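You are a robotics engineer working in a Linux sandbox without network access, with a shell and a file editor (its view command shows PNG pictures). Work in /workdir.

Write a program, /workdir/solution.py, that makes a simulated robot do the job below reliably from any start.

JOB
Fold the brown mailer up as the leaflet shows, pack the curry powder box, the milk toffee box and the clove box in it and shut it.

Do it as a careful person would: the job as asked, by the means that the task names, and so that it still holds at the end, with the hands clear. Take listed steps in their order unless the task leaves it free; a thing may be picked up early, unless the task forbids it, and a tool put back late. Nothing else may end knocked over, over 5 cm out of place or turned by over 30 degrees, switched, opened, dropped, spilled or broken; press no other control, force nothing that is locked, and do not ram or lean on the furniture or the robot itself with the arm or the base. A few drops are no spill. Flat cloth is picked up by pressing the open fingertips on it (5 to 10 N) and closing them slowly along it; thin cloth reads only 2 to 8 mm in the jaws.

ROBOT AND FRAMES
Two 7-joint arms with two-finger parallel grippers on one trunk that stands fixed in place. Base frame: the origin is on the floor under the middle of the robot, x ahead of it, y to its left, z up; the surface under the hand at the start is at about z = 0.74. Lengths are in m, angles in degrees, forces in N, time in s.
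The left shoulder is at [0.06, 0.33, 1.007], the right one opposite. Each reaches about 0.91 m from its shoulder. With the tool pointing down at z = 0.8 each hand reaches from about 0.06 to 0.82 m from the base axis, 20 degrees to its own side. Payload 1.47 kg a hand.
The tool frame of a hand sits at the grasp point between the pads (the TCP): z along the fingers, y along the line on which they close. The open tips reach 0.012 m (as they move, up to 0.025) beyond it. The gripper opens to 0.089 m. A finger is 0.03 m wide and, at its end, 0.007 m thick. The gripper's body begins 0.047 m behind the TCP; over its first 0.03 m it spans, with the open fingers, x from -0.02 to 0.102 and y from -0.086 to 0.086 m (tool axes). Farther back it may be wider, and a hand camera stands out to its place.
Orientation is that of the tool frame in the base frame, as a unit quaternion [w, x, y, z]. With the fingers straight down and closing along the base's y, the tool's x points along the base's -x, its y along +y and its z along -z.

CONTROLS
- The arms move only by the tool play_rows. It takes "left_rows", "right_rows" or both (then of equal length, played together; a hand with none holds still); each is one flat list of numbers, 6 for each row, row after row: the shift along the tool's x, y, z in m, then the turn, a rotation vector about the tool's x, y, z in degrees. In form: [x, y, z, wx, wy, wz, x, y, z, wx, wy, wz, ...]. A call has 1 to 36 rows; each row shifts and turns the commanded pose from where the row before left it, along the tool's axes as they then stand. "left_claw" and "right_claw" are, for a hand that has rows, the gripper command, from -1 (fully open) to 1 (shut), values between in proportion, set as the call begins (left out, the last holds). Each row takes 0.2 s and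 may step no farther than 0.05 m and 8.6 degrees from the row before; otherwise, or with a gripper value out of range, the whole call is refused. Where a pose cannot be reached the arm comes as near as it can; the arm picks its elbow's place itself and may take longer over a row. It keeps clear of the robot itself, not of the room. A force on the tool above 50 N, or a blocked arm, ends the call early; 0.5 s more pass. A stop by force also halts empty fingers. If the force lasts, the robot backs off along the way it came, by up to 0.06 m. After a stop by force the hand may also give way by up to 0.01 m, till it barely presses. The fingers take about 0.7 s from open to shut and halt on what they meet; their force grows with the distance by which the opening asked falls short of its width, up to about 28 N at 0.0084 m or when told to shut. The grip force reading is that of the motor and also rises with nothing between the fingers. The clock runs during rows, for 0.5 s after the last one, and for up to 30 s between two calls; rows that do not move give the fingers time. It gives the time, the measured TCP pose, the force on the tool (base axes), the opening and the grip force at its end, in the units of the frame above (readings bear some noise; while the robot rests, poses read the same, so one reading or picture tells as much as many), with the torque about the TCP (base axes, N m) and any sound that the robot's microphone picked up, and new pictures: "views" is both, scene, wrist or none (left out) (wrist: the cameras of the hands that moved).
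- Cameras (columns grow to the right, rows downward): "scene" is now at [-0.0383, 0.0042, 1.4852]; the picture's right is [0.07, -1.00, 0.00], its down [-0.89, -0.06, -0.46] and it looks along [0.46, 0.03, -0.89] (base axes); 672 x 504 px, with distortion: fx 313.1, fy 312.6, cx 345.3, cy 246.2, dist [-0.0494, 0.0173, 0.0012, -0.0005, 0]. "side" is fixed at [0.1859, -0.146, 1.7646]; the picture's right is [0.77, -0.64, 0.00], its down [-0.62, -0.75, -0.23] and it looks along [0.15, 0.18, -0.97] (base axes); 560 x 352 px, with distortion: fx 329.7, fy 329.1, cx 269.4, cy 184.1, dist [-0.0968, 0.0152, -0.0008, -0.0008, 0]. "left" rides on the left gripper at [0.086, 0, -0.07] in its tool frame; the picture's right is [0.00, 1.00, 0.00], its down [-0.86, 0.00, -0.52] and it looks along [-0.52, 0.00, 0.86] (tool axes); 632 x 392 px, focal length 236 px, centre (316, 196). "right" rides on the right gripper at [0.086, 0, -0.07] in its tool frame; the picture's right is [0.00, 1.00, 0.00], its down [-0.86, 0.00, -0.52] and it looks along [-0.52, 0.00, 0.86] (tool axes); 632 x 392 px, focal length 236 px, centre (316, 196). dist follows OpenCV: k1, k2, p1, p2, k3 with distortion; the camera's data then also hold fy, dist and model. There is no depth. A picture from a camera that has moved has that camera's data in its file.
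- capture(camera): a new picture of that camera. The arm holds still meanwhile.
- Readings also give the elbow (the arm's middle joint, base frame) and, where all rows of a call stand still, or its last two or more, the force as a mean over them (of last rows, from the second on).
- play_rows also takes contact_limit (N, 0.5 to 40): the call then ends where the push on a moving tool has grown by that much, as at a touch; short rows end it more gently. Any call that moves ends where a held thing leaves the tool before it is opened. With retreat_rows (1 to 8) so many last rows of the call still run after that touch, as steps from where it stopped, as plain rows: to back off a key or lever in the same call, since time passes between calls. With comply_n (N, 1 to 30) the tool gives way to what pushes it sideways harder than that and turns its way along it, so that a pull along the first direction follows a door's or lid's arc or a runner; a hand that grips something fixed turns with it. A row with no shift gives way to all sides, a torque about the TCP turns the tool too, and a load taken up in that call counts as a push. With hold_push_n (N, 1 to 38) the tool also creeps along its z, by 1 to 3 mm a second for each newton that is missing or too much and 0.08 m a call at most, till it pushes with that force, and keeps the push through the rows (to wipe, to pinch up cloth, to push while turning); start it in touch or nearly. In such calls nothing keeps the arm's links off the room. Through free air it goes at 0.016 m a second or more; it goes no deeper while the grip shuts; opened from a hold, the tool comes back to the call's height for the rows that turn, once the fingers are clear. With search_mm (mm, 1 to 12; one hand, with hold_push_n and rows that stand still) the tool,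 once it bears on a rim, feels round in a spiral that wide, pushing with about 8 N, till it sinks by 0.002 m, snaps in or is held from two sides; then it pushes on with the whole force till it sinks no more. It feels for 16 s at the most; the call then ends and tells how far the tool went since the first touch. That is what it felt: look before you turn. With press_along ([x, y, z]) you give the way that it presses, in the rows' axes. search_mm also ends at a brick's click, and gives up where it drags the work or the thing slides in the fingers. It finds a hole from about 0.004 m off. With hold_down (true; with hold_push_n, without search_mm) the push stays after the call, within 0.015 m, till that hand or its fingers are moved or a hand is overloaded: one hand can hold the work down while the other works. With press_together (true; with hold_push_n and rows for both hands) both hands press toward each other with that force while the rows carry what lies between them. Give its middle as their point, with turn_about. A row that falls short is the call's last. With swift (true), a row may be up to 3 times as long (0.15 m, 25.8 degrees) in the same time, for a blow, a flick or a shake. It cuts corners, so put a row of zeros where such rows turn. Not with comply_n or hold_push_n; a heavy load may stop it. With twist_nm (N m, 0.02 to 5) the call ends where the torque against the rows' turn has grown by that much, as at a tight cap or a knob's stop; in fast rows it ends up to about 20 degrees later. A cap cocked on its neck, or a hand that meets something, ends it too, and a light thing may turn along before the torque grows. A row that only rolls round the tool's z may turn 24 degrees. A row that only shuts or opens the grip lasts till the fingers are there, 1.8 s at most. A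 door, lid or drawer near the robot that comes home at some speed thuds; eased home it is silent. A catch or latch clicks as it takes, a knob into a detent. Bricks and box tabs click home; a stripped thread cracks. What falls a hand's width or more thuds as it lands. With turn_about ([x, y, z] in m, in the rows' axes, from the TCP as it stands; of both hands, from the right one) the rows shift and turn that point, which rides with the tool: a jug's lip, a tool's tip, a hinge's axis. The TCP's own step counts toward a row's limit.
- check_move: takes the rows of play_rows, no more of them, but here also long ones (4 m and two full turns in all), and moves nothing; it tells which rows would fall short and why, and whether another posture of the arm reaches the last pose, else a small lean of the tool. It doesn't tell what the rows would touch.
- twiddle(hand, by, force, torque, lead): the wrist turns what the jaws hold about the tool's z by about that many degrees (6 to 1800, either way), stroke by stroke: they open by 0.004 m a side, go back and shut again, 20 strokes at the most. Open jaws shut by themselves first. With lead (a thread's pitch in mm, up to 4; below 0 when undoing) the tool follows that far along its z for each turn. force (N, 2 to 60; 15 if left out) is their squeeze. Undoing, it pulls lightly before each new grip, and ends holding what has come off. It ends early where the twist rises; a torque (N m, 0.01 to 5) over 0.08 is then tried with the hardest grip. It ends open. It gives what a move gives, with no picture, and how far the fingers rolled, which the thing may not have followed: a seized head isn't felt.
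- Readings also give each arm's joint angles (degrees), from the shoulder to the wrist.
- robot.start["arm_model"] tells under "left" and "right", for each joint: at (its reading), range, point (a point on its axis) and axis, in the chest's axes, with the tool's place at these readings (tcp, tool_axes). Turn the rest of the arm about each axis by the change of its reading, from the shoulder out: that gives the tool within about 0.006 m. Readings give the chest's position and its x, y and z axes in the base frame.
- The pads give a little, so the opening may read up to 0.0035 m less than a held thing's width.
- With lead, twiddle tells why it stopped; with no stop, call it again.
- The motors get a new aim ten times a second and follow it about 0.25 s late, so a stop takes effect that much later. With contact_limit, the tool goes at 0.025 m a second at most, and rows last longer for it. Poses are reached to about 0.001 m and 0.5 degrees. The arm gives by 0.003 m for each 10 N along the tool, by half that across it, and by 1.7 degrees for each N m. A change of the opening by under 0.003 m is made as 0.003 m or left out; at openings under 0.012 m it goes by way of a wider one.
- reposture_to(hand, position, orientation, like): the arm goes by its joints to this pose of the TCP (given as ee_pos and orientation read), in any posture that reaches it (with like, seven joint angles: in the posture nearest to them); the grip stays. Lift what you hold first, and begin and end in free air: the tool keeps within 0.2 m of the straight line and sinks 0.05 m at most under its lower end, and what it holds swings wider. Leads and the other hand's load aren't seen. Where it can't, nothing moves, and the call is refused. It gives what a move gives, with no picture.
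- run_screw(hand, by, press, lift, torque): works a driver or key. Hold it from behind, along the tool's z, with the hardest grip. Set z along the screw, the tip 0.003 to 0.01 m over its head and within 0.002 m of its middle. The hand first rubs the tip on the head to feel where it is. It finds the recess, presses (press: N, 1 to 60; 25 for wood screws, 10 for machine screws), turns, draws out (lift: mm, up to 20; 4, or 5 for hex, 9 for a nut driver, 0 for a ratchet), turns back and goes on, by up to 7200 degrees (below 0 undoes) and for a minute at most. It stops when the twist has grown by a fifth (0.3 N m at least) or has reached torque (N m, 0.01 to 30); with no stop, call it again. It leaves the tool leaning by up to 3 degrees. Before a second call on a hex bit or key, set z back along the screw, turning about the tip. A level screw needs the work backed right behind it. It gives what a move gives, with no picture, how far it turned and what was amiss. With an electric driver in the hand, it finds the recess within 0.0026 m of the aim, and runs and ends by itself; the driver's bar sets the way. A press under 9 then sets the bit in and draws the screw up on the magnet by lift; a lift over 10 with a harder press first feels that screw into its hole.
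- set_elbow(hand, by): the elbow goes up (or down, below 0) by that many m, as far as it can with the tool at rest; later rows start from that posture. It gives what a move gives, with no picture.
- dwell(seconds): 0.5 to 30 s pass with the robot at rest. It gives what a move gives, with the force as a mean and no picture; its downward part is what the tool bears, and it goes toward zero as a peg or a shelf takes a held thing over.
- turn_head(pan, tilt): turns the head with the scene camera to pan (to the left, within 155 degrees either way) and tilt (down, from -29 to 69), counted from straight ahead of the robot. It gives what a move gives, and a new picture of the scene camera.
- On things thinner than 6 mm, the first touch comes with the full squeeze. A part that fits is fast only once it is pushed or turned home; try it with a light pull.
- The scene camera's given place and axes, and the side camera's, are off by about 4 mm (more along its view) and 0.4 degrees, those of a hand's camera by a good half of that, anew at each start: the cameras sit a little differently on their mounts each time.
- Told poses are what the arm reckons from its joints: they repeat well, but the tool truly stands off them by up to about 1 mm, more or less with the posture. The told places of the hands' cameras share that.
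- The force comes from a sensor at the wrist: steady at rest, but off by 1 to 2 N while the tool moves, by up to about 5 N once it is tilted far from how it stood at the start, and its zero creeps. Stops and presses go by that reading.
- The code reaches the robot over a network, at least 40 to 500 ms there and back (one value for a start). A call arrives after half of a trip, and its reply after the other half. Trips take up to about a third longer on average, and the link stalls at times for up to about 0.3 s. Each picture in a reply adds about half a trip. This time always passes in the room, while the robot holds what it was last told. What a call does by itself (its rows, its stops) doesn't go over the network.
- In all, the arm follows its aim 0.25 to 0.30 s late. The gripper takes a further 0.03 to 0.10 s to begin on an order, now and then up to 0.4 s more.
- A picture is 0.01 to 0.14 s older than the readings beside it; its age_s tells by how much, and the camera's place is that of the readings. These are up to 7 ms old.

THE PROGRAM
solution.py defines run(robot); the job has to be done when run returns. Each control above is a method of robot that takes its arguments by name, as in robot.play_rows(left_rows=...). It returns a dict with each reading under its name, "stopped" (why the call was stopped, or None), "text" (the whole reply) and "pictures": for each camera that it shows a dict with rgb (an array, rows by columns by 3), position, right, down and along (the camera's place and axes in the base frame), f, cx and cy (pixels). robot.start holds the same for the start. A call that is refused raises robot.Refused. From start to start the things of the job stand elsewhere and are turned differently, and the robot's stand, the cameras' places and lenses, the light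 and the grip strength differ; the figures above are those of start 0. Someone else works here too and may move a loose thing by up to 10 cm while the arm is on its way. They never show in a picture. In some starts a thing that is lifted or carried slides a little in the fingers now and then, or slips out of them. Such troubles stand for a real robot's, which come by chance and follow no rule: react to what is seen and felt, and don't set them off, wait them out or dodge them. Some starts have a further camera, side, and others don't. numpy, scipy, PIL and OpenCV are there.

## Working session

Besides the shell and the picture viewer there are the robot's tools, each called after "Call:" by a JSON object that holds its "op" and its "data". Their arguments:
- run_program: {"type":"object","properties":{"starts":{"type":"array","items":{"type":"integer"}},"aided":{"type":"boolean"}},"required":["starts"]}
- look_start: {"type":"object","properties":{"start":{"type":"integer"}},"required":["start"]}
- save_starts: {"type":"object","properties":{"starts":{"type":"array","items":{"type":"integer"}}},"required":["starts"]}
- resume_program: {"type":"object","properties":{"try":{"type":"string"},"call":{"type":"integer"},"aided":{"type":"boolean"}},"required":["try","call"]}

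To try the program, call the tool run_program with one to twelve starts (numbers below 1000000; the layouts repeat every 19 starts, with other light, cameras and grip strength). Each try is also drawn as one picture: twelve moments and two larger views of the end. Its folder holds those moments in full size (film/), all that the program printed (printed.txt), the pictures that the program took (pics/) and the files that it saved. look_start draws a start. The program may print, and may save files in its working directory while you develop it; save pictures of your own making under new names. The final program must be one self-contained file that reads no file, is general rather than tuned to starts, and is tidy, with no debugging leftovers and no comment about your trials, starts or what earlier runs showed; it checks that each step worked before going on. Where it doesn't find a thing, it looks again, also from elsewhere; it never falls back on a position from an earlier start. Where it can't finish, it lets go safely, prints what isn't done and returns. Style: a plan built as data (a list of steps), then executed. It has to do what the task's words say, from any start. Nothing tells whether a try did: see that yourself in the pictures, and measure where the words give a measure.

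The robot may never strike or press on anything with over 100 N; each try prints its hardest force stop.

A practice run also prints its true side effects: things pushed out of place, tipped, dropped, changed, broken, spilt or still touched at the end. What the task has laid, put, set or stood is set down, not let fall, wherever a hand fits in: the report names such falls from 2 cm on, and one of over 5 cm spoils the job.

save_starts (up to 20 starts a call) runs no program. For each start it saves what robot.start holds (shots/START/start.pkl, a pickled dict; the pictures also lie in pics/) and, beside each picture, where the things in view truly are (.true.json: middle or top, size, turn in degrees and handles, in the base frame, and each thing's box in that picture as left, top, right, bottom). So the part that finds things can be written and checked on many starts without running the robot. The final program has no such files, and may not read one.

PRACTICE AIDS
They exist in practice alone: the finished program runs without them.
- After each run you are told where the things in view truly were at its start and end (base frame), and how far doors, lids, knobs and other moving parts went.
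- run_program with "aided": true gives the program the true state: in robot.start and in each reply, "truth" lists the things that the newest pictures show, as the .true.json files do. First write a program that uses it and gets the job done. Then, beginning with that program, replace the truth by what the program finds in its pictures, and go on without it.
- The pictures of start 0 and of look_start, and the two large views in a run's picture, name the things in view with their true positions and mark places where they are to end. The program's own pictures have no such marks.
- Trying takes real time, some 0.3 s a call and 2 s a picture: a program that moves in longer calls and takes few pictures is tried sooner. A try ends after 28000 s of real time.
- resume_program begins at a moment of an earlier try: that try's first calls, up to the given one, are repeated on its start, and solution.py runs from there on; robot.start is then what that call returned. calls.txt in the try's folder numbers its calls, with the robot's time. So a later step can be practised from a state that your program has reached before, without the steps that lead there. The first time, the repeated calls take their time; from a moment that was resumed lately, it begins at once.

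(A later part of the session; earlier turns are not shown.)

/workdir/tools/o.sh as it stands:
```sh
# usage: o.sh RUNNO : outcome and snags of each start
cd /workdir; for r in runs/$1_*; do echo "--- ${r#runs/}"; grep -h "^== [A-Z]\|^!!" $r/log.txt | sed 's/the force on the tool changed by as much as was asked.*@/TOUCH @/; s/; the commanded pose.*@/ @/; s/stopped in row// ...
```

```bash
cd /workdir && cat src/h_check.py src/i_plan.py; cat dev/inject.py; cat dev/drive.py dev/hook.py dev/e20.py
```

```text
# ---------------------------------------------------------------- checks

def survey_made(job):
    return job.table is not None


def angles_from(name, usual):
    return [{name: angle} for angle in (usual, *range(0, 96, 5))]


def front_wall_stands(job):
    job.note({"front wall": 84})
    job.gauge([job.look(job.right, doubtful=["front wall"])], angles_from("front wall", 84))
    return job.mailer.state["front wall"] >= 65


def back_wall_stands(job):
    job.note({"back wall": 78})
    job.gauge([job.look(job.right, doubtful=["back wall"])], angles_from("back wall", 78))
    return job.mailer.state["back wall"] >= 70


def ears_in(job, side):
    hand = job.hands[side]
    ears = [f"{hand.name} {end} ear" for end in ("back", "front")]
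    job.note(dict.fromkeys(ears, 80))
    job.gauge([job.look(hand, doubtful=ears)], angles_from("back wall", job.mailer.state["back wall"]))
    hand.go(Stance(hand, job.frame, -90 * side)(0, 156 * side, 150), gap=88.9, rest=1)
    view = job.view(hand)
    job.perch(hand)
    for ear in ears:
        job.gauge([view], angles_from(ear, 80))
    return all(job.mailer.state[ear] >= EAR_IN for ear in ears)


def side_wall_locked(job, side):
    """A side wall stays upright only when its tabs are in the floor."""
    hand = job.hands[side]
    parts = [f"{hand.name} {part}" for part in ("wall", "ridge", "lining")]
    choices = [(90, 90, 90)] + [(wall, *curl) for wall in range(0, 76, 5) for curl in ((0, 0), (50, 12), (50, 55))]
    job.note(dict.fromkeys(parts, 90))
    across = job.look(job.hands[-side], doubtful=parts)
    job.perch(hand)
    job.gauge([across, job.view(hand)], [dict(zip(parts, angles)) for angles in choices])
    if job.mailer.state[parts[0]] < 90:
        return False
    job.note({f"{hand.name} back ear": 90, f"{hand.name} front ear": 90, "front wall": 89, "back wall": 89})
    return True


def box_inside(job, name):
    hand = job.right
    job.look(hand)
    hand.go(Stance(hand, job.frame, 180)(0, -150, 200), Stance(hand, job.frame, 180, (-16, 0))(5, 0, 170), gap=88.9)
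    view = job.view(hand)
    job.perch(hand)
    pixels = view.project(job.frame.to_base([(u, v, 20) for u in range(-54, 55, 2) for v in range(-86, 87, 2)]))
    colours = np.column_stack([sample(view.warmth, pixels), sample(view.green, pixels)])
    alike = np.all(colours == np.clip(colours, *BOXES[name].shaded), 1) & (sample(view.light, pixels) > -2.2)
    if 4 * alike.sum() > 400:
        job.packed.append(name)
    return name in job.packed


def lid_part_folded(job, name, usual, least):
    job.note({name: usual})
    views = [job.look(hand, HIGH, doubtful=[name]) for hand in job.hands.values()]
    job.gauge(views, angles_from(name, usual))
    return job.mailer.state[name] >= least


def lid_shut(job):
    choices = [dict.fromkeys(job.mailer.family(["lid"]), 90)]
    choices += [{"lid": lid, "flap": flap} for lid in range(0, 84, 3) for flap in (50, 62, 74)]
    job.perch(job.right, height=HIGH)
    job.gauge([job.view(job.right)], choices)
    job.gauge([job.look(hand, HIGH, doubtful=["lid"]) for hand in job.hands.values()], choices)
    return job.mailer.state["lid"] == 90


# ---------------------------------------------------------------- the plan

def on_right(zones):
    return [Zone(zone.u, (-zone.v[1], -zone.v[0]), zone.height) for zone in zones]


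EAR_ZONES = [Zone((-110, 110), (92, 205), 3), Zone((-130, 125), (92, 245), 35), Zone((-170, 155), (92, 272), 65),
             Zone((-110, 150), (250, 298), 100)]
WALL_ZONES = [Zone((-42, 42), (220, 265), 3), Zone((-82, 82), (200, 280), 35), Zone((-60, 60), (220, 345), 65),
              Zone((-50, 50), (345, 382), 100)]
WING_ZONES = [Zone((-90, 125), (96, 260), 100), Zone((0, 145), (260, 355), 150)]
GRIP_REACH = [Reach(LEFT, -10, 92, 250, 600)]
BACK_WALL_ROOM = Needs(75, [Zone((281, 320), (-75, 5), 3), Zone((250, 335), (-115, 45), 35),
                            Zone((281, 365), (-100, 30), 100), Zone((-75, 55), (-250, -224), 35),
                            Zone((-32, 12), (-300, -250), 35)],
                       [Reach(LEFT, -20, 150, 170, 600), Reach(LEFT, 314, -35, 0, 678)])
RIGHT_EAR_ROOM = Needs(90, on_right(EAR_ZONES), [Reach(LEFT, -20, 150, 230, 600), Reach(RIGHT, -57, -200, 355, 600)])
LEFT_EAR_ROOM = Needs(90, EAR_ZONES, [Reach(LEFT, -87, 220, 232, 600), Reach(LEFT, -87, 150, 228, 600)])
LEFT_WALL_ROOM = Needs(90, WALL_ZONES + [Zone((120, 225), (-200, -20), 150)],
                       GRIP_REACH + [Reach(LEFT, 0, 160, 250, 600), Reach(RIGHT, 165, -55, 0, 725)])
RIGHT_WALL_ROOM = Needs(90, on_right(WALL_ZONES), GRIP_REACH + [Reach(RIGHT, 0, -224, 382, 600)])
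PACKING_ROOM = Needs(90, [Zone((-100, 150), (-170, 92), 3)], GRIP_REACH)
LID_ROOM = Needs(90, WING_ZONES + on_right(WING_ZONES) + [Zone((57, 230), (-100, 20), 150)],
                 GRIP_REACH + [Reach(LEFT, -65, 100, 275, 600), Reach(RIGHT, 52, -35, 0, 635)])

# The room that a step needs is made first. `elbows` names the postures of the left and the right arm.
# `act` and `check` are a function with its arguments after the job.
Step = namedtuple("Step", "name room elbows act check")
PLAN = [
    Step("find the blank and the boxes", None, (), (survey,), (survey_made,)),
    Step("raise the front wall", None, ("up", "in"), (raise_front_wall,), (front_wall_stands,)),
    Step("raise the back wall", BACK_WALL_ROOM, ("up", "in"), (raise_back_wall,), (back_wall_stands,)),
    Step("fold the right ears in", RIGHT_EAR_ROOM, ("out", "in"), (fold_ears, RIGHT), (ears_in, RIGHT)),
    Step("fold the left ears in", LEFT_EAR_ROOM, ("out", "in"), (fold_ears, LEFT), (ears_in, LEFT)),
    Step("fold and lock the left wall", LEFT_WALL_ROOM, ("out", "in"), (fold_left_wall,), (side_wall_locked, LEFT)),
    Step("fold and lock the right wall", RIGHT_WALL_ROOM, ("out", "in"), (fold_right_wall,), (side_wall_locked, RIGHT)),
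    *(Step(f"pack the {name}", PACKING_ROOM, ("out", "out"), (pack, name, v), (box_inside, name))
      for name, v in zip(BOXES, (54, -54, 0))),
    *(Step(f"fold the {name} wing in", LID_ROOM, ("out", "out"), (fold_wing, side),
           (lid_part_folded, f"{name} wing", 90, 85)) for side, name in SIDE_NAME.items()),
    Step("fold the flap", LID_ROOM, ("out", "out"), (fold_flap,), (lid_part_folded, "flap", 64, 50)),
    Step("shut the lid", None, ("out", "out"), (shut_lid,), (lid_shut,)),
]
TRIES = 5


def attempt(job, what, function, *arguments):
    """Gives what the function gives; after a snag it frees the hands and gives None."""
    troubles = (Snag, job.robot.Refused)
    try:
        return function(job, *arguments)
    except troubles as trouble:
        print(f"{what}: {trouble}")
    for _ in range(TRIES):
        try:
            return job.let_go()
        except troubles as trouble:
            print(f"letting go: {trouble}")


def carry_out(job, step):
    """Try a step until its check holds. Once it has failed twice, it is tried with the mailer in another place."""
    for hand, elbow in zip((job.left, job.right), step.elbows):
        hand.posture = POSTURES[hand.side][elbow]
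    failed_at = []
    for _ in range(TRIES):
        if step.room:
            attempt(job, f"making room to {step.name}", make_room, step.room, failed_at[1:])
        attempt(job, step.name, *step.act)
        verdicts = (attempt(job, f"checking after: {step.name}", *step.check) for _ in range(2))
        if next((verdict for verdict in verdicts if verdict is not None), False):
            return True
        failed_at.append(job.mailer.place)
    return False


def run(robot):
    job = Job(robot)
    for index, step in enumerate(PLAN):
        if not carry_out(job, step):
            print("Not done:", "; ".join(later.name for later in PLAN[index:]))
            return
    print("The mailer is folded, packed and shut.")

# injected faults, chosen by the hash of the start picture
_lock=lock_side_wall; _go=Hand.go; DONE=set()
def lock_side_wall(job,side):
    mode=MODES[job.mode][side==RIGHT]
    if side in DONE or mode is None: return _lock(job,side)
    DONE.add(side); log('== INJECT',side,mode)
    if mode=='A': raise Snag('injected A')
    if mode=='B':
        def go(self,*p,gap=None,**k):
            if gap==23: raise Snag('injected B')
            return _go(self,*p,gap=gap,**k)
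        Hand.go=go
        try: return _lock(job,side)
        finally: Hand.go=_go
    job.mailer=job.mailer.moved(job.mailer.place+[0,side*mode,0]); return _lock(job,side)
MODES=[('A','B'),('B','A'),(-5,-5),(4,4)]
_run=run
def run(robot):
    global UNTIL; UNTIL=7
    t={t['name']:t for t in robot.start['truth']}['brown mailer']['centre'][:2]
    Job.mode={(0.329,0.158):0,(0.377,0.09):1,(0.432,0.142):2,(0.393,0.182):3,(0.416,0.275):0,(0.424,0.164):1}[tuple(t)]
    _run(robot)
import base64, zlib, traceback
RESUME=None; UNTIL=99
#RESUME_HERE
_locate=Job.locate; _fitted=Job.fitted; _best=Table.best_place; _gauge=Job.gauge; _paths=Arms.paths; _choose=choose_grasp
def print(*a): log('!!',*[str(x)[:170] for x in a], '@',SPY.n, ' '.join(f'{f.name}:{f.lineno}' for f in traceback.extract_tb(sys.exc_info()[2])[1:5]))
def fitted(self,*a):
    f=_fitted(self,*a); self.lastfit=f; return f
Job.fitted=fitted
def spied(self,hand,doubtful=()):
    try: r=_locate(self,hand,doubtful)
    finally:
        f=self.lastfit; log('   >>',self.robot.n,hand.name[0],f.body.place,'err',self.robot.error(f.body),'sup %.2f'%f.support,np.array([f.doubt[k] for k in('x','y','yaw')]),self.robot.angles())
    return r
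Job.locate=spied
def gauge(self,views,choices):
    _gauge(self,views,choices); log('   GAUGE',{k:self.mailer.state[k] for k in choices[0]},self.robot.angles())
Job.gauge=gauge
def best(self,now,needs,fp,boxes,sh):
    g=_best(self,now,needs,fp,boxes,sh); p=np.array([now if g is None else g]); br=self.box_room(boxes)
    log('   PLACE',now,'->',g,'crowding',self.crowding(p,fp,br),self.crowding(p,needs.zones,br),'depth',self.depth(p)); return g
Table.best_place=best
def choose_grasp(job,name,*a):
    h=_choose(job,name,*a); t=job.robot.truth.get(name); b=job.boxes[name]
    log('   GRASP',name,np.array(h),b.place,'err',t and np.array([*(b.place[:2]-1000*np.array(t['centre'][:2])),wrapped(b.place[2]-t['yaw'],180)])); return h
def paths(goals,*a):
    r=_paths(goals,*a)
    for h,p in r.items(): SPY.rows.append((SPY.step,SPY.n,h.name,np.array(p),max(h.gap,h.opening()),xyz(SPY.job.mailer)))
    return r
Arms.paths=staticmethod(paths)
def snapshot(job):
    t=job.table and dict(job.table.__dict__,grid=job.table.grid[[0,-1]][:,[0,-1]].mean((0,1)),room={k:np.packbits(v<0) for k,v in job.table.room.items()})
    return dict(state=job.mailer.state,table=t,boxes={k:(b.state,box_size(b)) for k,b in job.boxes.items()},packed=job.packed,head=job.head.__dict__,hands={s:(h.camera.__dict__,h.aim,h.gap) for s,h in job.hands.items()})
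def restore(job,d):
    job.mailer.state=d['state']; job.packed=d['packed']; job.head.__dict__=d['head']
    if d['table']:
        T=job.table=Table.__new__(Table); T.__dict__=d['table']; T.grid=level_grid(T.grid,600,T.CELL); n=len(T.grid)
        T.room={k:T.distances(np.unpackbits(v)[:n*n].reshape(n,n)>0) for k,v in T.room.items()}
    for k,(st,q) in d['boxes'].items():
        b=Body({"box":Panel(None,(0,0),0,mirrored([(-q[0]/2,q[1]/2),(q[0]/2,q[1]/2)]))},q[2],0); b.state=st; job.boxes[k]=b
    for s,(c,aim,gap) in d['hands'].items(): h=job.hands[s]; h.camera.__dict__=c; h.aim=aim; h.gap=gap; h.resync()
def run(robot):
    global SPY
    SPY=robot=Spy(robot); job=Job(robot); robot.job=job; robot.rows=[]; first=0
    if RESUME:
        d=pickle.loads(zlib.decompress(base64.b64decode(RESUME))); restore(job,d); first=d['step']; robot.n=d['n']
    try:
        for i,step in list(enumerate(PLAN))[first:UNTIL]:
            open(f'state_{i:02d}.z','wb').write(zlib.compress(pickle.dumps(snapshot(job)|dict(step=i,n=robot.n)))); robot.step=i
            log('==',i,step.name,'n',robot.n,'t %.0f'%job.arms.reply['t'])
            if not carry_out(job,step): log('== GAVE UP',robot.angles()); break
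        else: log('== END',robot.angles())
    except Exception as e:
        log('== FAILED',traceback.format_exc()[-700:]); robot.capture(camera='scene'); log(robot.angles())
    pickle.dump(robot.track,open('track.pkl','wb')); pickle.dump(robot.rows,open('rows.pkl','wb'))


# ---- dev hook
import pickle, sys, time
np.set_printoptions(suppress=True,linewidth=200,precision=1)
LOG=open('log.txt','w')
def log(*a): LOG.write(' '.join(map(str,a))+'\n'); LOG.flush()
SHORT={'back wall':'B','front wall':'F','lid':'Lid','tuck flap':'T'}
def short(n):
    n=n.replace('brown mailer ','')
    if n in SHORT: return SHORT[n]
    w=n.split(); return w[0][0]+{'back ear':'BE','front ear':'FE','outer wall':'O','inner wall':'I','wall top':'Top','lid wing':'W'}[' '.join(w[1:])]
def true_pose(T):
    m=T['brown mailer']; O=np.array(m['centre'][:2])*1000; yaw=m['yaw']+90
    K={'left outer wall':(0,95.8),'right outer wall':(0,-95.8),'back wall':(56.5,0),'front wall':(-56.5,0)}
    a=[(0,0)]; q=[O]
    for k,v in K.items():
        if 'brown mailer '+k in T: a.append(v); q.append(np.array(T['brown mailer '+k]['pivot'][:2])*1000)
    a=np.array(a)@[1,1j]; q=np.array(q)@[1,1j]
    if len(a)>2:
        w=np.degrees(np.angle(np.sum((q-q.mean())*np.conj(a-a.mean())))); yaw=(yaw+w)/2
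        o=np.mean(q-a*np.exp(1j*np.radians(yaw))); O=o.real,o.imag
    return np.array([*O,yaw])
xyz=lambda b:np.array([b.state[k] for k in('x','y','yaw')])
class Spy:
    def __init__(s,r,n=0): s.r=r; s.start=r.start; s.Refused=r.Refused; s.n=n; s.truth={t['name']:t for t in r.start.get('truth',[])}; s.job=None; s.track=[]
    def __getattr__(s,name):
        def call(**k):
            rep=getattr(s.r,name)(**k); s.n+=1
            if rep.get('truth'): s.truth={t['name']:t for t in rep['truth']}
            f=sys._getframe(1); who=[]
            while f and len(who)<2:
                if f.f_code.co_name not in('play','go','push','call','bear_down','rise','dwell','spied','release'): who.append(f'{f.f_code.co_name}')
                f=f.f_back
            if name in('play_rows','dwell') and s.job and k.get('seconds',1):
                A=s.job.arms; old=A.reply; A.reply=rep; fr=s.job.mailer.frame; txt=''
                for h in A.hands.values():
                    if h.name+'_rows' in k or name=='dwell' and np.linalg.norm(h.force(fr))<15 and h.tip(fr)[2]<190:
                        e=h.measured()-h.aim; txt+=f" {h.name[0]}{h.tip(fr)} F{h.force(fr)}"
                        if h.name+'_claw' in k: txt+=f' g{h.opening():.1f}'
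                        J=np.array(rep[h.name+'_joint angles'])
                        if not rep['stopped'] and 'hold_push_n' not in k and (np.linalg.norm(e[:3])>7 or np.linalg.norm(e[3:])>2.5) and name!='dwell' and sys._getframe(4).f_code.co_name not in('rise','release'): txt+=f" ERR{np.round(e).astype(int)} J{np.round(J).astype(int)}"
                        s.track.append((s.n,who[0],h.name,h.measured(),h.opening(),J,np.array(rep[h.name+'_elbow']),xyz(s.job.mailer)))
                    elif np.linalg.norm(h.force(fr))>6: txt+=f" ({h.force(fr)[2]:.0f})"
                A.reply=old; st=rep['stopped']
                log(s.n,who[0],' '.join(txt.replace('[ ','[').split()).replace('[ ','['),('TOUCH' if 'as much as' in st else 'HELD' if 'held thing' in st else 'STOP '+st[:90]) if st else '',rep.get('heard') or '')
            if name=='set_elbow': log('   ELBOW',s.n,k['hand'],'%.2f'%k['by'],np.round(1000*np.array(s.job.arms.reply[k['hand']+'_elbow'])),np.round(1000*np.array(rep[k['hand']+'_elbow'])),np.round(rep[k['hand']+'_joint angles']))
            for c,p in (rep.get('pictures') or {}).items():
                pickle.dump(dict(p={k:v for k,v in p.items() if k!='rgb'},truth=s.truth,who=who,state=s.job.mailer.state if s.job else None),open(f'cap_{s.n:03d}_{c}.pkl','wb'))
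            return rep
        return call
    def angles(s): return ' '.join(f"{short(n)}={t['now']+0:.0f}" for n,t in sorted(s.truth.items()) if 'now' in t and 'mailer' in n and abs(t['now'])>1)
    def error(s,b): return xyz(b)-true_pose(s.truth) if 'brown mailer' in s.truth else None

def run(robot):
    global SPY
    SPY=robot=Spy(robot); job=Job(robot); robot.job=job; robot.rows=[]
    d=pickle.loads(zlib.decompress(base64.b64decode(RESUME))); restore(job,d); robot.n=306
    job.left.posture=POSTURES[LEFT]["out"]; job.right.posture=POSTURES[RIGHT]["in"]
    job.left.aim[3]=-180; job.right.aim[3]=-90; job.left.resync(); job.right.resync()
    robot.capture(camera='scene'); job.mailer=job.mailer.moved(true_pose(robot.truth)); log(job.mailer.place,robot.angles(),job.left.tip(job.frame),job.right.tip(job.frame))
    log(np.round(job.left.reading('joint angles')),np.round(job.right.reading('joint angles')))
    attempt(job,'lock',lock_side_wall,LEFT); robot.capture(camera='scene'); log(robot.angles(),true_pose(robot.truth))
```

```bash
cd /workdir && ls runs | tail -12; sh tools/o.sh 085 | head -60; grep -n "GAUGE\|^==\|^!!" runs/085_start203/log.txt | cut -c1-200 | sed -n 10,40p
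```

```text
081_start207
081_start209
081_start210
082_start209
083_start209
084_start209
085_start203
085_start204
085_start205
085_start206
085_start207
085_start209
--- 085_start203
== INJECT 1 B
!! fold and lock the left wall: injected B @ 298 fold_left_wall:1299 lock_side_wall:1863 lock_side_wall:1269 go:1860
!! fold and lock the left wall: the left hand did not get where it was sent @ 357 fold_left_wall:1299 lock_side_wall:1855 lock_side_wall:126
!! fold and lock the left wall: the left hand did not get where it was sent @ 429 fold_left_wall:1299 lock_side_wall:1855 lock_side_wall:126
!! fold and lock the left wall: the left hand did not get where it was sent @ 499 fold_left_wall:1299 lock_side_wall:1855 lock_side_wall:126
!! fold and lock the left wall: the left hand did not get where it was sent @ 569 fold_left_wall:1299 lock_side_wall:1855 lock_side_wall:126
== GAVE UP lW=1
--- 085_start204
== INJECT 1 A
!! fold and lock the left wall: injected A @ 311 fold_left_wall:1299 lock_side_wall:1857
== INJECT -1 B
!! fold and lock the right wall: injected B @ 465 fold_right_wall:1315 lock_side_wall:1863 lock_side_wall:1269 go:1860
!! fold and lock the right wall: the right hand did not get where it was sent @ 504 fold_right_wall:1315 lock_side_wall:1855 lock_side_wall:
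!! fold and lock the right wall: the right hand did not get where it was sent @ 562 fold_right_wall:1315 lock_side_wall:1855 lock_side_wall:
!! fold and lock the right wall:  3 (right hand): the force on the tool passed its limit at 50 N (the readings are from after the stop) @ 62
!! fold and lock the right wall: the right hand did not get where it was sent @ 674 fold_right_wall:1315 lock_side_wall:1855 lock_side_wall:
== GAVE UP
--- 085_start205
== INJECT 1 B
!! fold and lock the left wall: injected B @ 389 fold_left_wall:1299 lock_side_wall:1863 lock_side_wall:1269 go:1860
!! fold and lock the left wall: the left hand did not get where it was sent @ 450 fold_left_wall:1299 lock_side_wall:1855 lock_side_wall:126
!! fold and lock the left wall: the left hand did not get where it was sent @ 522 fold_left_wall:1299 lock_side_wall:1855 lock_side_wall:126
!! fold and lock the left wall: the mailer has moved @ 569 fold_left_wall:1288 confirm:860
!! fold and lock the left wall: the left hand did not get where it was sent @ 641 fold_left_wall:1299 lock_side_wall:1855 lock_side_wall:126
!! letting go: row 1 steps farther than a row can; nothing moved @ 647 let_go:803 perch:790 go:468 play:594
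== GAVE UP lW=1
--- 085_start206
== INJECT 1 4
== INJECT -1 4
== END T=1
--- 085_start207
== INJECT 1 -5
== INJECT -1 -5
== END
--- 085_start209
== INJECT 1 A
!! fold and lock the left wall: injected A @ 300 fold_left_wall:1299 lock_side_wall:1857
== INJECT -1 B
!! fold and lock the right wall: injected B @ 440 fold_right_wall:1315 lock_side_wall:1863 lock_side_wall:1269 go:1860
!! fold and lock the right wall: the right hand did not get where it was sent @ 479 fold_right_wall:1315 lock_side_wall:1855 lock_side_wall:
!! checking after: fold and lock the right wall: the mailer does not look as it should @ 513 side_wall_locked:1621 look:854
!! checking after: fold and lock the right wall: the mailer does not look as it should @ 552 side_wall_locked:1621 look:854
!! making room to fold and lock the right wall: the mailer does not look as it should @ 613 make_room:1047 look:854
!! fold and lock the right wall: the mailer does not look as it should @ 648 fold_right_wall:1307 look:854
!! checking after: fold and lock the right wall: the mailer does not look as it should @ 684 side_wall_locked:1621 look:854
!! checking after: fold and lock the right wall: the mailer does not look as it should @ 719 side_wall_locked:1621 look:854
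!! making room to fold and lock the right wall: the mailer does not look as it should @ 764 make_room:1047 look:854
!! fold and lock the right wall: the mailer does not look as it should @ 803 fold_right_wall:1307 look:854
!! checking after: fold and lock the right wall: the mailer does not look as it should @ 835 side_wall_locked:1621 look:854
!! checking after: fold and lock the right wall: the mailer does not look as it should @ 867 side_wall_locked:1621 look:854
!! making room to fold and lock the right wall: the mailer does not look as it should @ 899 make_room:1040 look:854
!! fold and lock the right wall: the mailer does not look as it should @ 938 fold_right_wall:1307 look:854
!! checking after: fold and lock the right wall: the mailer does not look as it should @ 974 side_wall_locked:1621 look:854
!! checking after: fold and lock the right wall: the mailer does not look as it should @ 1013 side_wall_locked:1621 look:854
== GAVE UP B=88 F=88-7-69
178:== 4 fold the left ears in n 179 t 468
230:   GAUGE {'back wall': 75} lBE=79 lFE=81 rBE=77 rFE=81 T=1
234:   GAUGE {'left back ear': 80} lBE=79 lFE=81 rBE=77 rFE=81 T=1
235:   GAUGE {'left front ear': 80} lBE=79 lFE=81 rBE=77 rFE=81 T=1
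236:== 5 fold and lock the left wall n 234 t 612
283:== INJECT 1 B
302:!! fold and lock the left wall: injected B @ 298 fold_left_wall:1299 lock_side_wall:1863 lock_side_wall:1269 go:1860
323:   GAUGE {'left wall': 50, 'left ridge': 50, 'left lining': 55} lBE=81 lFE=82 lI=32 lO=51 lTop=58 rBE=77 rFE=80
362:!! fold and lock the left wall: the left hand did not get where it was sent @ 357 fold_left_wall:1299 lock_side_wall:1855 lock_side_wall:1265 go:468
384:   GAUGE {'left wall': 40, 'left ridge': 50, 'left lining': 55} lBE=77 lFE=81 lI=27 lO=40 lTop=61 rBE=77 rFE=80
435:!! fold and lock the left wall: the left hand did not get where it was sent @ 429 fold_left_wall:1299 lock_side_wall:1855 lock_side_wall:1265 go:468
455:   GAUGE {'left wall': 40, 'left ridge': 50, 'left lining': 55} lBE=77 lFE=81 lI=17 lO=41 lTop=66 rBE=76 rFE=80
506:!! fold and lock the left wall: the left hand did not get where it was sent @ 499 fold_left_wall:1299 lock_side_wall:1855 lock_side_wall:1265 go:468
525:   GAUGE {'left wall': 55, 'left ridge': 50, 'left lining': 12} lBE=79 lFE=81 lI=4 lO=40 lTop=73 rBE=76 rFE=80
577:!! fold and lock the left wall: the left hand did not get where it was sent @ 569 fold_left_wall:1299 lock_side_wall:1855 lock_side_wall:1265 go:468
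598:   GAUGE {'left wall': 55, 'left ridge': 50, 'left lining': 55} lBE=82 lFE=82 lI=33 lW=1 lO=51 lTop=74 rBE=76 rFE=80
599:== GAVE UP lBE=82 lFE=82 lI=33 lW=1 lO=51 lTop=74 rBE=76 rFE=80
```

```bash
cd /workdir && cat dev/e21.py; cat src/g_shut.py
```

```text
def run(robot):
    global SPY
    SPY=robot=Spy(robot); job=Job(robot); robot.job=job; robot.rows=[]
    d=pickle.loads(zlib.decompress(base64.b64decode(RESUME))); restore(job,d); robot.n=312
    h=job.left; h.aim[3]=-180; job.right.aim[3]=-90; h.resync(); job.right.resync()
    robot.capture(camera='left'); robot.capture(camera='scene'); job.mailer=job.mailer.moved(true_pose(robot.truth)); log(job.mailer.place,robot.angles(),h.tip(job.frame),h.aim,h.opening(),h.force(job.frame))
    base=h.aim.copy()
    def at(v,z,gap): return base+[0,v+gap/2-83.5,z-76+finger_reach(gap)-finger_reach(56),0,0,0]
    for v,z,gap in ((53,66,56),(50,57,56),(50.3,52,49.2),(50.3,47,49.2)):
        h.go(at(v,z,gap),gap=gap,step=4,rest=2,exact=False); robot.capture(camera='left'); log(robot.angles(),true_pose(robot.truth))
# ---------------------------------------------------------------- packing and shutting

# Balls (x, y, z, radius) in tool axes, from between the tips, that fill the camera and the rest of the half-open hand.
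HAND_BALLS = np.array([(86, 0, -96, 30), (45, 0, -105, 20), (0, -56, -64, 22), (0, 56, -64, 22), (0, -36, -90, 34),
                       (0, 36, -90, 34), (-44, 0, -126, 24), (0, 0, -140, 50), (0, 0, -200, 45)])
# How a box is taken: the hand's azimuth, its offset along the box toward the camera's side, and the opening.
Grasp = namedtuple("Grasp", "azimuth offset gap")
BOX_LEAN = 16
# The fingertips' height at which a box clears the walls even after it has slid in the fingers.
OVER_WALLS = 102


def box_size(box):
    return np.array([*(2 * np.max(box.panels["box"].outline, 0)), box.thickness])


def over_box(job, box, hold, z):
    return Stance(job.right, Frame(*box.frame.origin, hold.azimuth), 0, (BOX_LEAN, 0),
                  gap=box_size(box)[1])(hold.offset, 0, z)


def choose_grasp(job, name, least=-90, most=230):
    """Between these azimuths, the grasp that keeps the hand off the other boxes, the mailer and things round about."""
    box, card = job.boxes[name], job.mailer.rim_points(slice(None), 0)

    def rooms(hold):
        """The room between the camera and fixed things, the hand and the mailer, and the fingers and each other box."""
        pose = over_box(job, box, hold, 9)
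        axes = attitude(*pose[3:])
        tips = pose[:3] + finger_reach(hold.gap) * axes[:, 2]
        balls = tips + HAND_BALLS[:, :3] @ axes.T
        fingers = tips + [(x, side * (hold.gap / 2 + y), 0) for x in range(-18, 19, 6) for y in (0, 11)
                          for side in (-1, 1)] @ axes.T
        return (job.table.room_at(balls[0], 65) - HAND_BALLS[0, 3],
                np.min(np.linalg.norm(card[:, None] - balls, axis=2) - HAND_BALLS[:, 3]),
                [np.max(abs(other.frame.from_base(fingers)[:, :2]) - box_size(other)[:2] / 2, 1).min()
                 for other in job.boxes.values() if other is not box])

    def cost(hold):
        to_things, to_mailer, to_boxes = rooms(hold)
        return (np.clip(15 - to_things, 0, 30) + max(15 - to_mailer, 0) ** 2
                + sum(max(7 - room, 0) ** 2 for room in to_boxes)
                + 0.3 * abs(hold.offset) + (box_size(box)[1] - hold.gap) + abs(hold.azimuth - 120) / 30)

    azimuths = least + (box.frame.yaw - least) % 180 + np.array([0, 180])
    best = min((Grasp(azimuth, offset, box_size(box)[1] + slack) for azimuth in azimuths if azimuth <= most
                for offset in range(-18, 25, 6) for slack in (20, 14, 9)), key=cost)
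    if rooms(best)[1] < 0:
        raise Snag(f"the {name} lies too near the mailer")
    return best


def pick_up(job, name):
    """Come down over a box, looking at it on the way, shut the fingers on it and see that it has not moved."""
    hand = job.right
    job.seek_box(name)
    hold = choose_grasp(job, name)
    beside = Stance(hand, job.frame, hold.azimuth - job.frame.yaw)
    u = job.frame.from_base(job.boxes[name].frame.origin)[0]
    hand.go(beside(-20, -250, 200), beside(u, -250, 200), exact=False)
    for _ in range(4):
        box = job.boxes[name]
        hand.go(over_box(job, box, hold, 160), gap=88.9)
        job.update_boxes(job.view(hand))
        hand.go(over_box(job, job.boxes[name], hold, 60), gap=hold.gap)
        box, seen = job.boxes[name], find_box(name, job.view(hand), job.mailer, box.frame.origin, 150)
        if seen is None:
            job.perch(hand, over_box(job, box, hold, 200))
            job.seek_box(name)
        else:
            job.boxes[name] = seen
            turned = abs(wrapped(seen.frame.yaw - hold.azimuth, 180))
            if np.linalg.norm(seen.place[:2] - box.place[:2]) < 5 and turned < 20:
                break
        hold = choose_grasp(job, name)
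    else:
        raise Snag(f"the {name} does not stay in sight")
    box, hold = seen, choose_grasp(job, name, hold.azimuth - 90, hold.azimuth + 90)
    hand.go(over_box(job, box, hold, 36), gap=hold.gap, step=15, rest=1)
    hand.go(over_box(job, box, hold, 9), step=5, guard=4)
    grasp(hand, box_size(box)[1] - 4, box_size(box)[1] + 3)
    if not ends_in_place(name, job.view(hand), Frame(*box.frame.origin, hold.azimuth)):
        raise Snag(f"the {name} is not where the fingers expected it")
    return box, hold


def pack(job, name, v):
    """Set a box into the tray lengthwise from front to back, and push it aside to v."""
    hand, inner = job.right, np.clip(v, -36, 36)
    job.perch(job.left)
    box, hold = pick_up(job, name)
    length, width, _ = box_size(box)
    middle = np.clip(hold.offset, length / 2 - 40, 48 - length / 2)

    def put(across, z, azimuth=180, u=middle - hold.offset):
        return Stance(hand, job.frame, azimuth, about_z(azimuth)[:2, 0] * BOX_LEAN, gap=width)(u, across, z)

    def lower():
        """Go down until the box touches, and give the height of the fingertips."""
        hand.go(hand.shifted(job.frame, 0, 0, 5 - hand.tip(job.frame)[2]), step=3, touch=2, carrying=True, exact=False)
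        return hand.tip(job.frame)[2]

    del job.boxes[name]
    taken, beside = hold.azimuth - job.frame.yaw, job.frame.from_base(box.frame.origin)
    way = [over_box(job, box, hold, 40), put(min(beside[1], -250), 40, taken, beside[0]),
           put(-250 - 65 * (taken < 150), 40, taken, -20), put(-250 - 65 * (taken < 150), 40, u=-20), put(-200, 84)]
    hand.go(way[0], step=15, carrying=True)
    hand.go(*way[1:], step=25, carrying=True)
    try:
        job.locate(job.left)
        hand.go(put(-160, OVER_WALLS), put(inner, OVER_WALLS), step=25, carrying=True)
        job.confirm(job.left)
        hand.go(put(inner, 40), step=5, guard=4, carrying=True)
        if lower() > 27:
            raise Snag(f"the {name} does not go down into the tray")
    except Snag:
        if hand.opening() > width - 6:
            hand.go(hand.shifted(job.frame, 0, 0, OVER_WALLS - hand.tip(job.frame)[2]), put(-160, OVER_WALLS),
                    *reversed(way), step=20, carrying=True)
            lower()
            hand.release(width + 6)
        raise
    if hand.tip(job.frame)[2] > 15:
        hand.push(9, [0, 0, -1], rest=8)
    hand.release(width + 6)
    hand.go(put(inner, 50), step=15)
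    if v != inner:
        behind = np.sign(v) * (width / 2 + 13)
        hand.go(put(inner - 1.2 * behind, 45), gap=0, rest=2)
        hand.go(put(inner - 1.2 * behind, 13), step=5, guard=4)
        hand.go(put(v - behind, 13), step=4)
        hand.go(put(v - 1.2 * behind, 13), put(0, 50), step=15)
    job.perch(hand, put(0, 130))


def fold_wing(job, side):
    """Fold a wing of the lid in, while the other hand steadies the lid by its flap."""
    holder, hand = job.hands[-side], job.hands[side]
    job.look(holder)
    job.perch(hand)
    clamp = Stance(holder, job.frame, -90)
    holder.go(clamp(-20, 150 * holder.side, 260), clamp(48, 35 * holder.side, 260), gap=64)
    holder.go(clamp(48, 35 * holder.side, 195), step=10)
    grasp(holder, 1, 6, clamp(56, 35 * holder.side, 195))
    holder.bear_down(5, rest=6)
    job.confirm(hand)
    stance = Stance(hand, job.frame, -180 * side, (0, 55 * side))
    corners = FINGER @ attitude(-180 * side, 0, 55 * side).T

    def against(angle, away=0):
        along, normal = np.array([-sin(angle), side * cos(angle), 0]), np.array([cos(angle), side * sin(angle), 0])
        corner = np.array([np.interp(angle, [60, 120], [-15, 15]), -4 * side, 0])
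        out = np.interp(angle, [0, 60, 90, 105], [30, 36, 40, 38])
        return stance(*[56, 84.4 * side, 128] + along * (out - corner @ along)
                      + normal * (1.5 + away - (corners @ normal).min()))

    hand.go(stance(0, 200 * side, 230, lean=(0, 30 * side)), stance(60, 180 * side, 230))
    hand.keep_elbow(lowest=0.08)
    hand.go(stance(85, 180 * side, 160))
    hand.go(against(0, 12), step=10)
    hand.go(*map(against, (0, 15, 30, 45, 60, 75, 90, 105, 120, 135, 146, 157)), step=6, rest=2)
    job.arms.dwell(5)
    hand.go(*map(against, (146, 135, 120, 105, 90)), against(75, 8), step=8)
    job.perch(hand, hand.shifted(job.frame, -10, 60 * side, 40))
    holder.release(40)
    holder.rise(65)
    job.perch(holder)


def lid_point(lid, along, out):
    """The point (u, z) that lies out from the lid's middle plane, when it has turned this far from upright."""
    return np.array([57 - along * sin(lid) + out * cos(lid), 62.4 + along * cos(lid) + out * sin(lid)])


def flap_point(lid, flap, along, out):
    return lid_point(lid, 109.6, 0) + lid_point(lid + flap, along, out) - lid_point(0, 0, 0)


def fold_flap(job):
    """Kink the flap at its crease, then press it well past square."""
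    holder, hand = job.right, job.left
    job.look(holder)
    job.perch(hand)
    grip_side_wall(job, RIGHT, -30, 28, -14)
    holder.bear_down(15, rest=10)
    job.confirm(hand)

    def clamp(angle, along):
        u, z = flap_point(0, angle, along, 0)
        return Stance(hand, job.frame, -90, (-angle, 0))(u, 45, z)

    def press(angle, along=54, above=0):
        u, z = flap_point(2, angle, along, 1.5)
        return Stance(hand, job.frame, -180, (0, 10), (0 if along == 54 else -15, 6.5, 0))(u, 35, z + above)

    hand.go(Stance(hand, job.frame, -90)(-20, 150, 270), clamp(0, 100), gap=50)
    if job.mailer.state["flap"] < 20:
        hand.go(clamp(0, 22.5), step=10)
        grasp(hand, 1, 6)
        hand.go(*(clamp(angle, 22.5) for angle in (10, 20, 30, 40, 50)), turn=5, rest=3)
        job.arms.dwell(3)
        hand.go(clamp(40, 22.5), clamp(27, 22.5), turn=5)
        hand.go(gap=30, rest=3)
        hand.resync()
        hand.go(clamp(27, 90), step=15)
    hand.go(press(25, above=50), gap=0)
    hand.go(press(25, above=3), step=15)
    hand.go(*map(press, (35, 50, 60, 70, 80, 90)), press(100, 40), press(110, 40), step=5, rest=2)
    job.arms.dwell(4)
    hand.go(press(95, 40), press(80), press(65), press(60, above=50), step=8)
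    job.perch(hand)
    let_go_of_wall(holder)
    job.perch(holder)


def shut_lid(job):
    """Turn the lid down, pinch its flap well under it with two fingertips and take it inside the front wall."""
    holder, hand, v, pinching, inside = job.right, job.left, 30, 52, 71
    job.look(holder)
    job.perch(hand)
    on_ridge = Stance(holder, job.frame, -90, (0, -28), (-7, 0, 0), gap=60)
    holder.swing_round(on_ridge(-20, -160, 200, lean=(0, 0)))
    holder.go(on_ridge(-10, -115, 140), gap=60)
    pin(holder, on_ridge, -10, -97.3, 20, z=62)
    job.confirm(hand)
    stance, start, bent = Stance(hand, job.frame, -90), job.mailer.state["lid"], job.mailer.state["flap"]

    def span(lid, flap):
        """The opening and the lean with which one fingertip lies on the flap and the other on the lid."""
        slant = min(lid, np.interp(flap, [94, 122], [pinching, 42]))
        return (30 * sin(flap) + 1.5) / cos(slant), slant - lid

    def on_flap(lid, flap, gap, away=0):
        u, z = flap_point(lid, flap, 30, 1.5 + away)
        return stance(u, v, z, lean=(span(lid, flap)[1], 0), at=(0, gap / 2, 0), gap=gap)

    def on_lid(lid, lean):
        u, z = lid_point(lid, 69, 1.5)
        return stance(u, v, z, lean=(lean, 0), at=(0, -23, 0), gap=46)

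    hand.go(stance(-20, 150, 250), on_flap(start, bent, 44) + [0, 0, 60, 0, 0, 0], gap=44)
    hand.go(on_flap(start, bent, 44, 12), step=10)
    hand.go(*(on_flap(start + 3, flap, 44) for flap in np.linspace(bent, 94, 4)), step=5, rest=2)
    strokes = [[(lid, 94) for lid in lids] for lids in np.array_split(np.linspace(start + 3, pinching, 11)[1:], 5)]
    strokes += [[(pinching, flap)] for flap in (103, 112, 122)] + [[(lid, 122) for lid in (58, 64, inside)]]
    for stroke in strokes:
        gap = span(*stroke[-1])[0]
        hand.go(*(on_flap(lid, flap, gap) for lid, flap in stroke), gap=gap, step=5, turn=4, rest=2)
    hand.go(on_lid(inside + 2, -15), gap=46, step=5, turn=4, rest=2)
    hand.go(on_lid(inside + 2, 0), on_lid(77, 4), on_lid(88, 8), step=4, turn=4, rest=2)
    hand.push(12, [0, 0, -1], rest=15)
    job.arms.dwell(5)
    hand.go(hand.shifted(job.frame, 0, 0, 14), step=2, rest=2)
    hand.rise(120)
    job.perch(hand)
    holder.rise(110)
    job.perch(holder)
```

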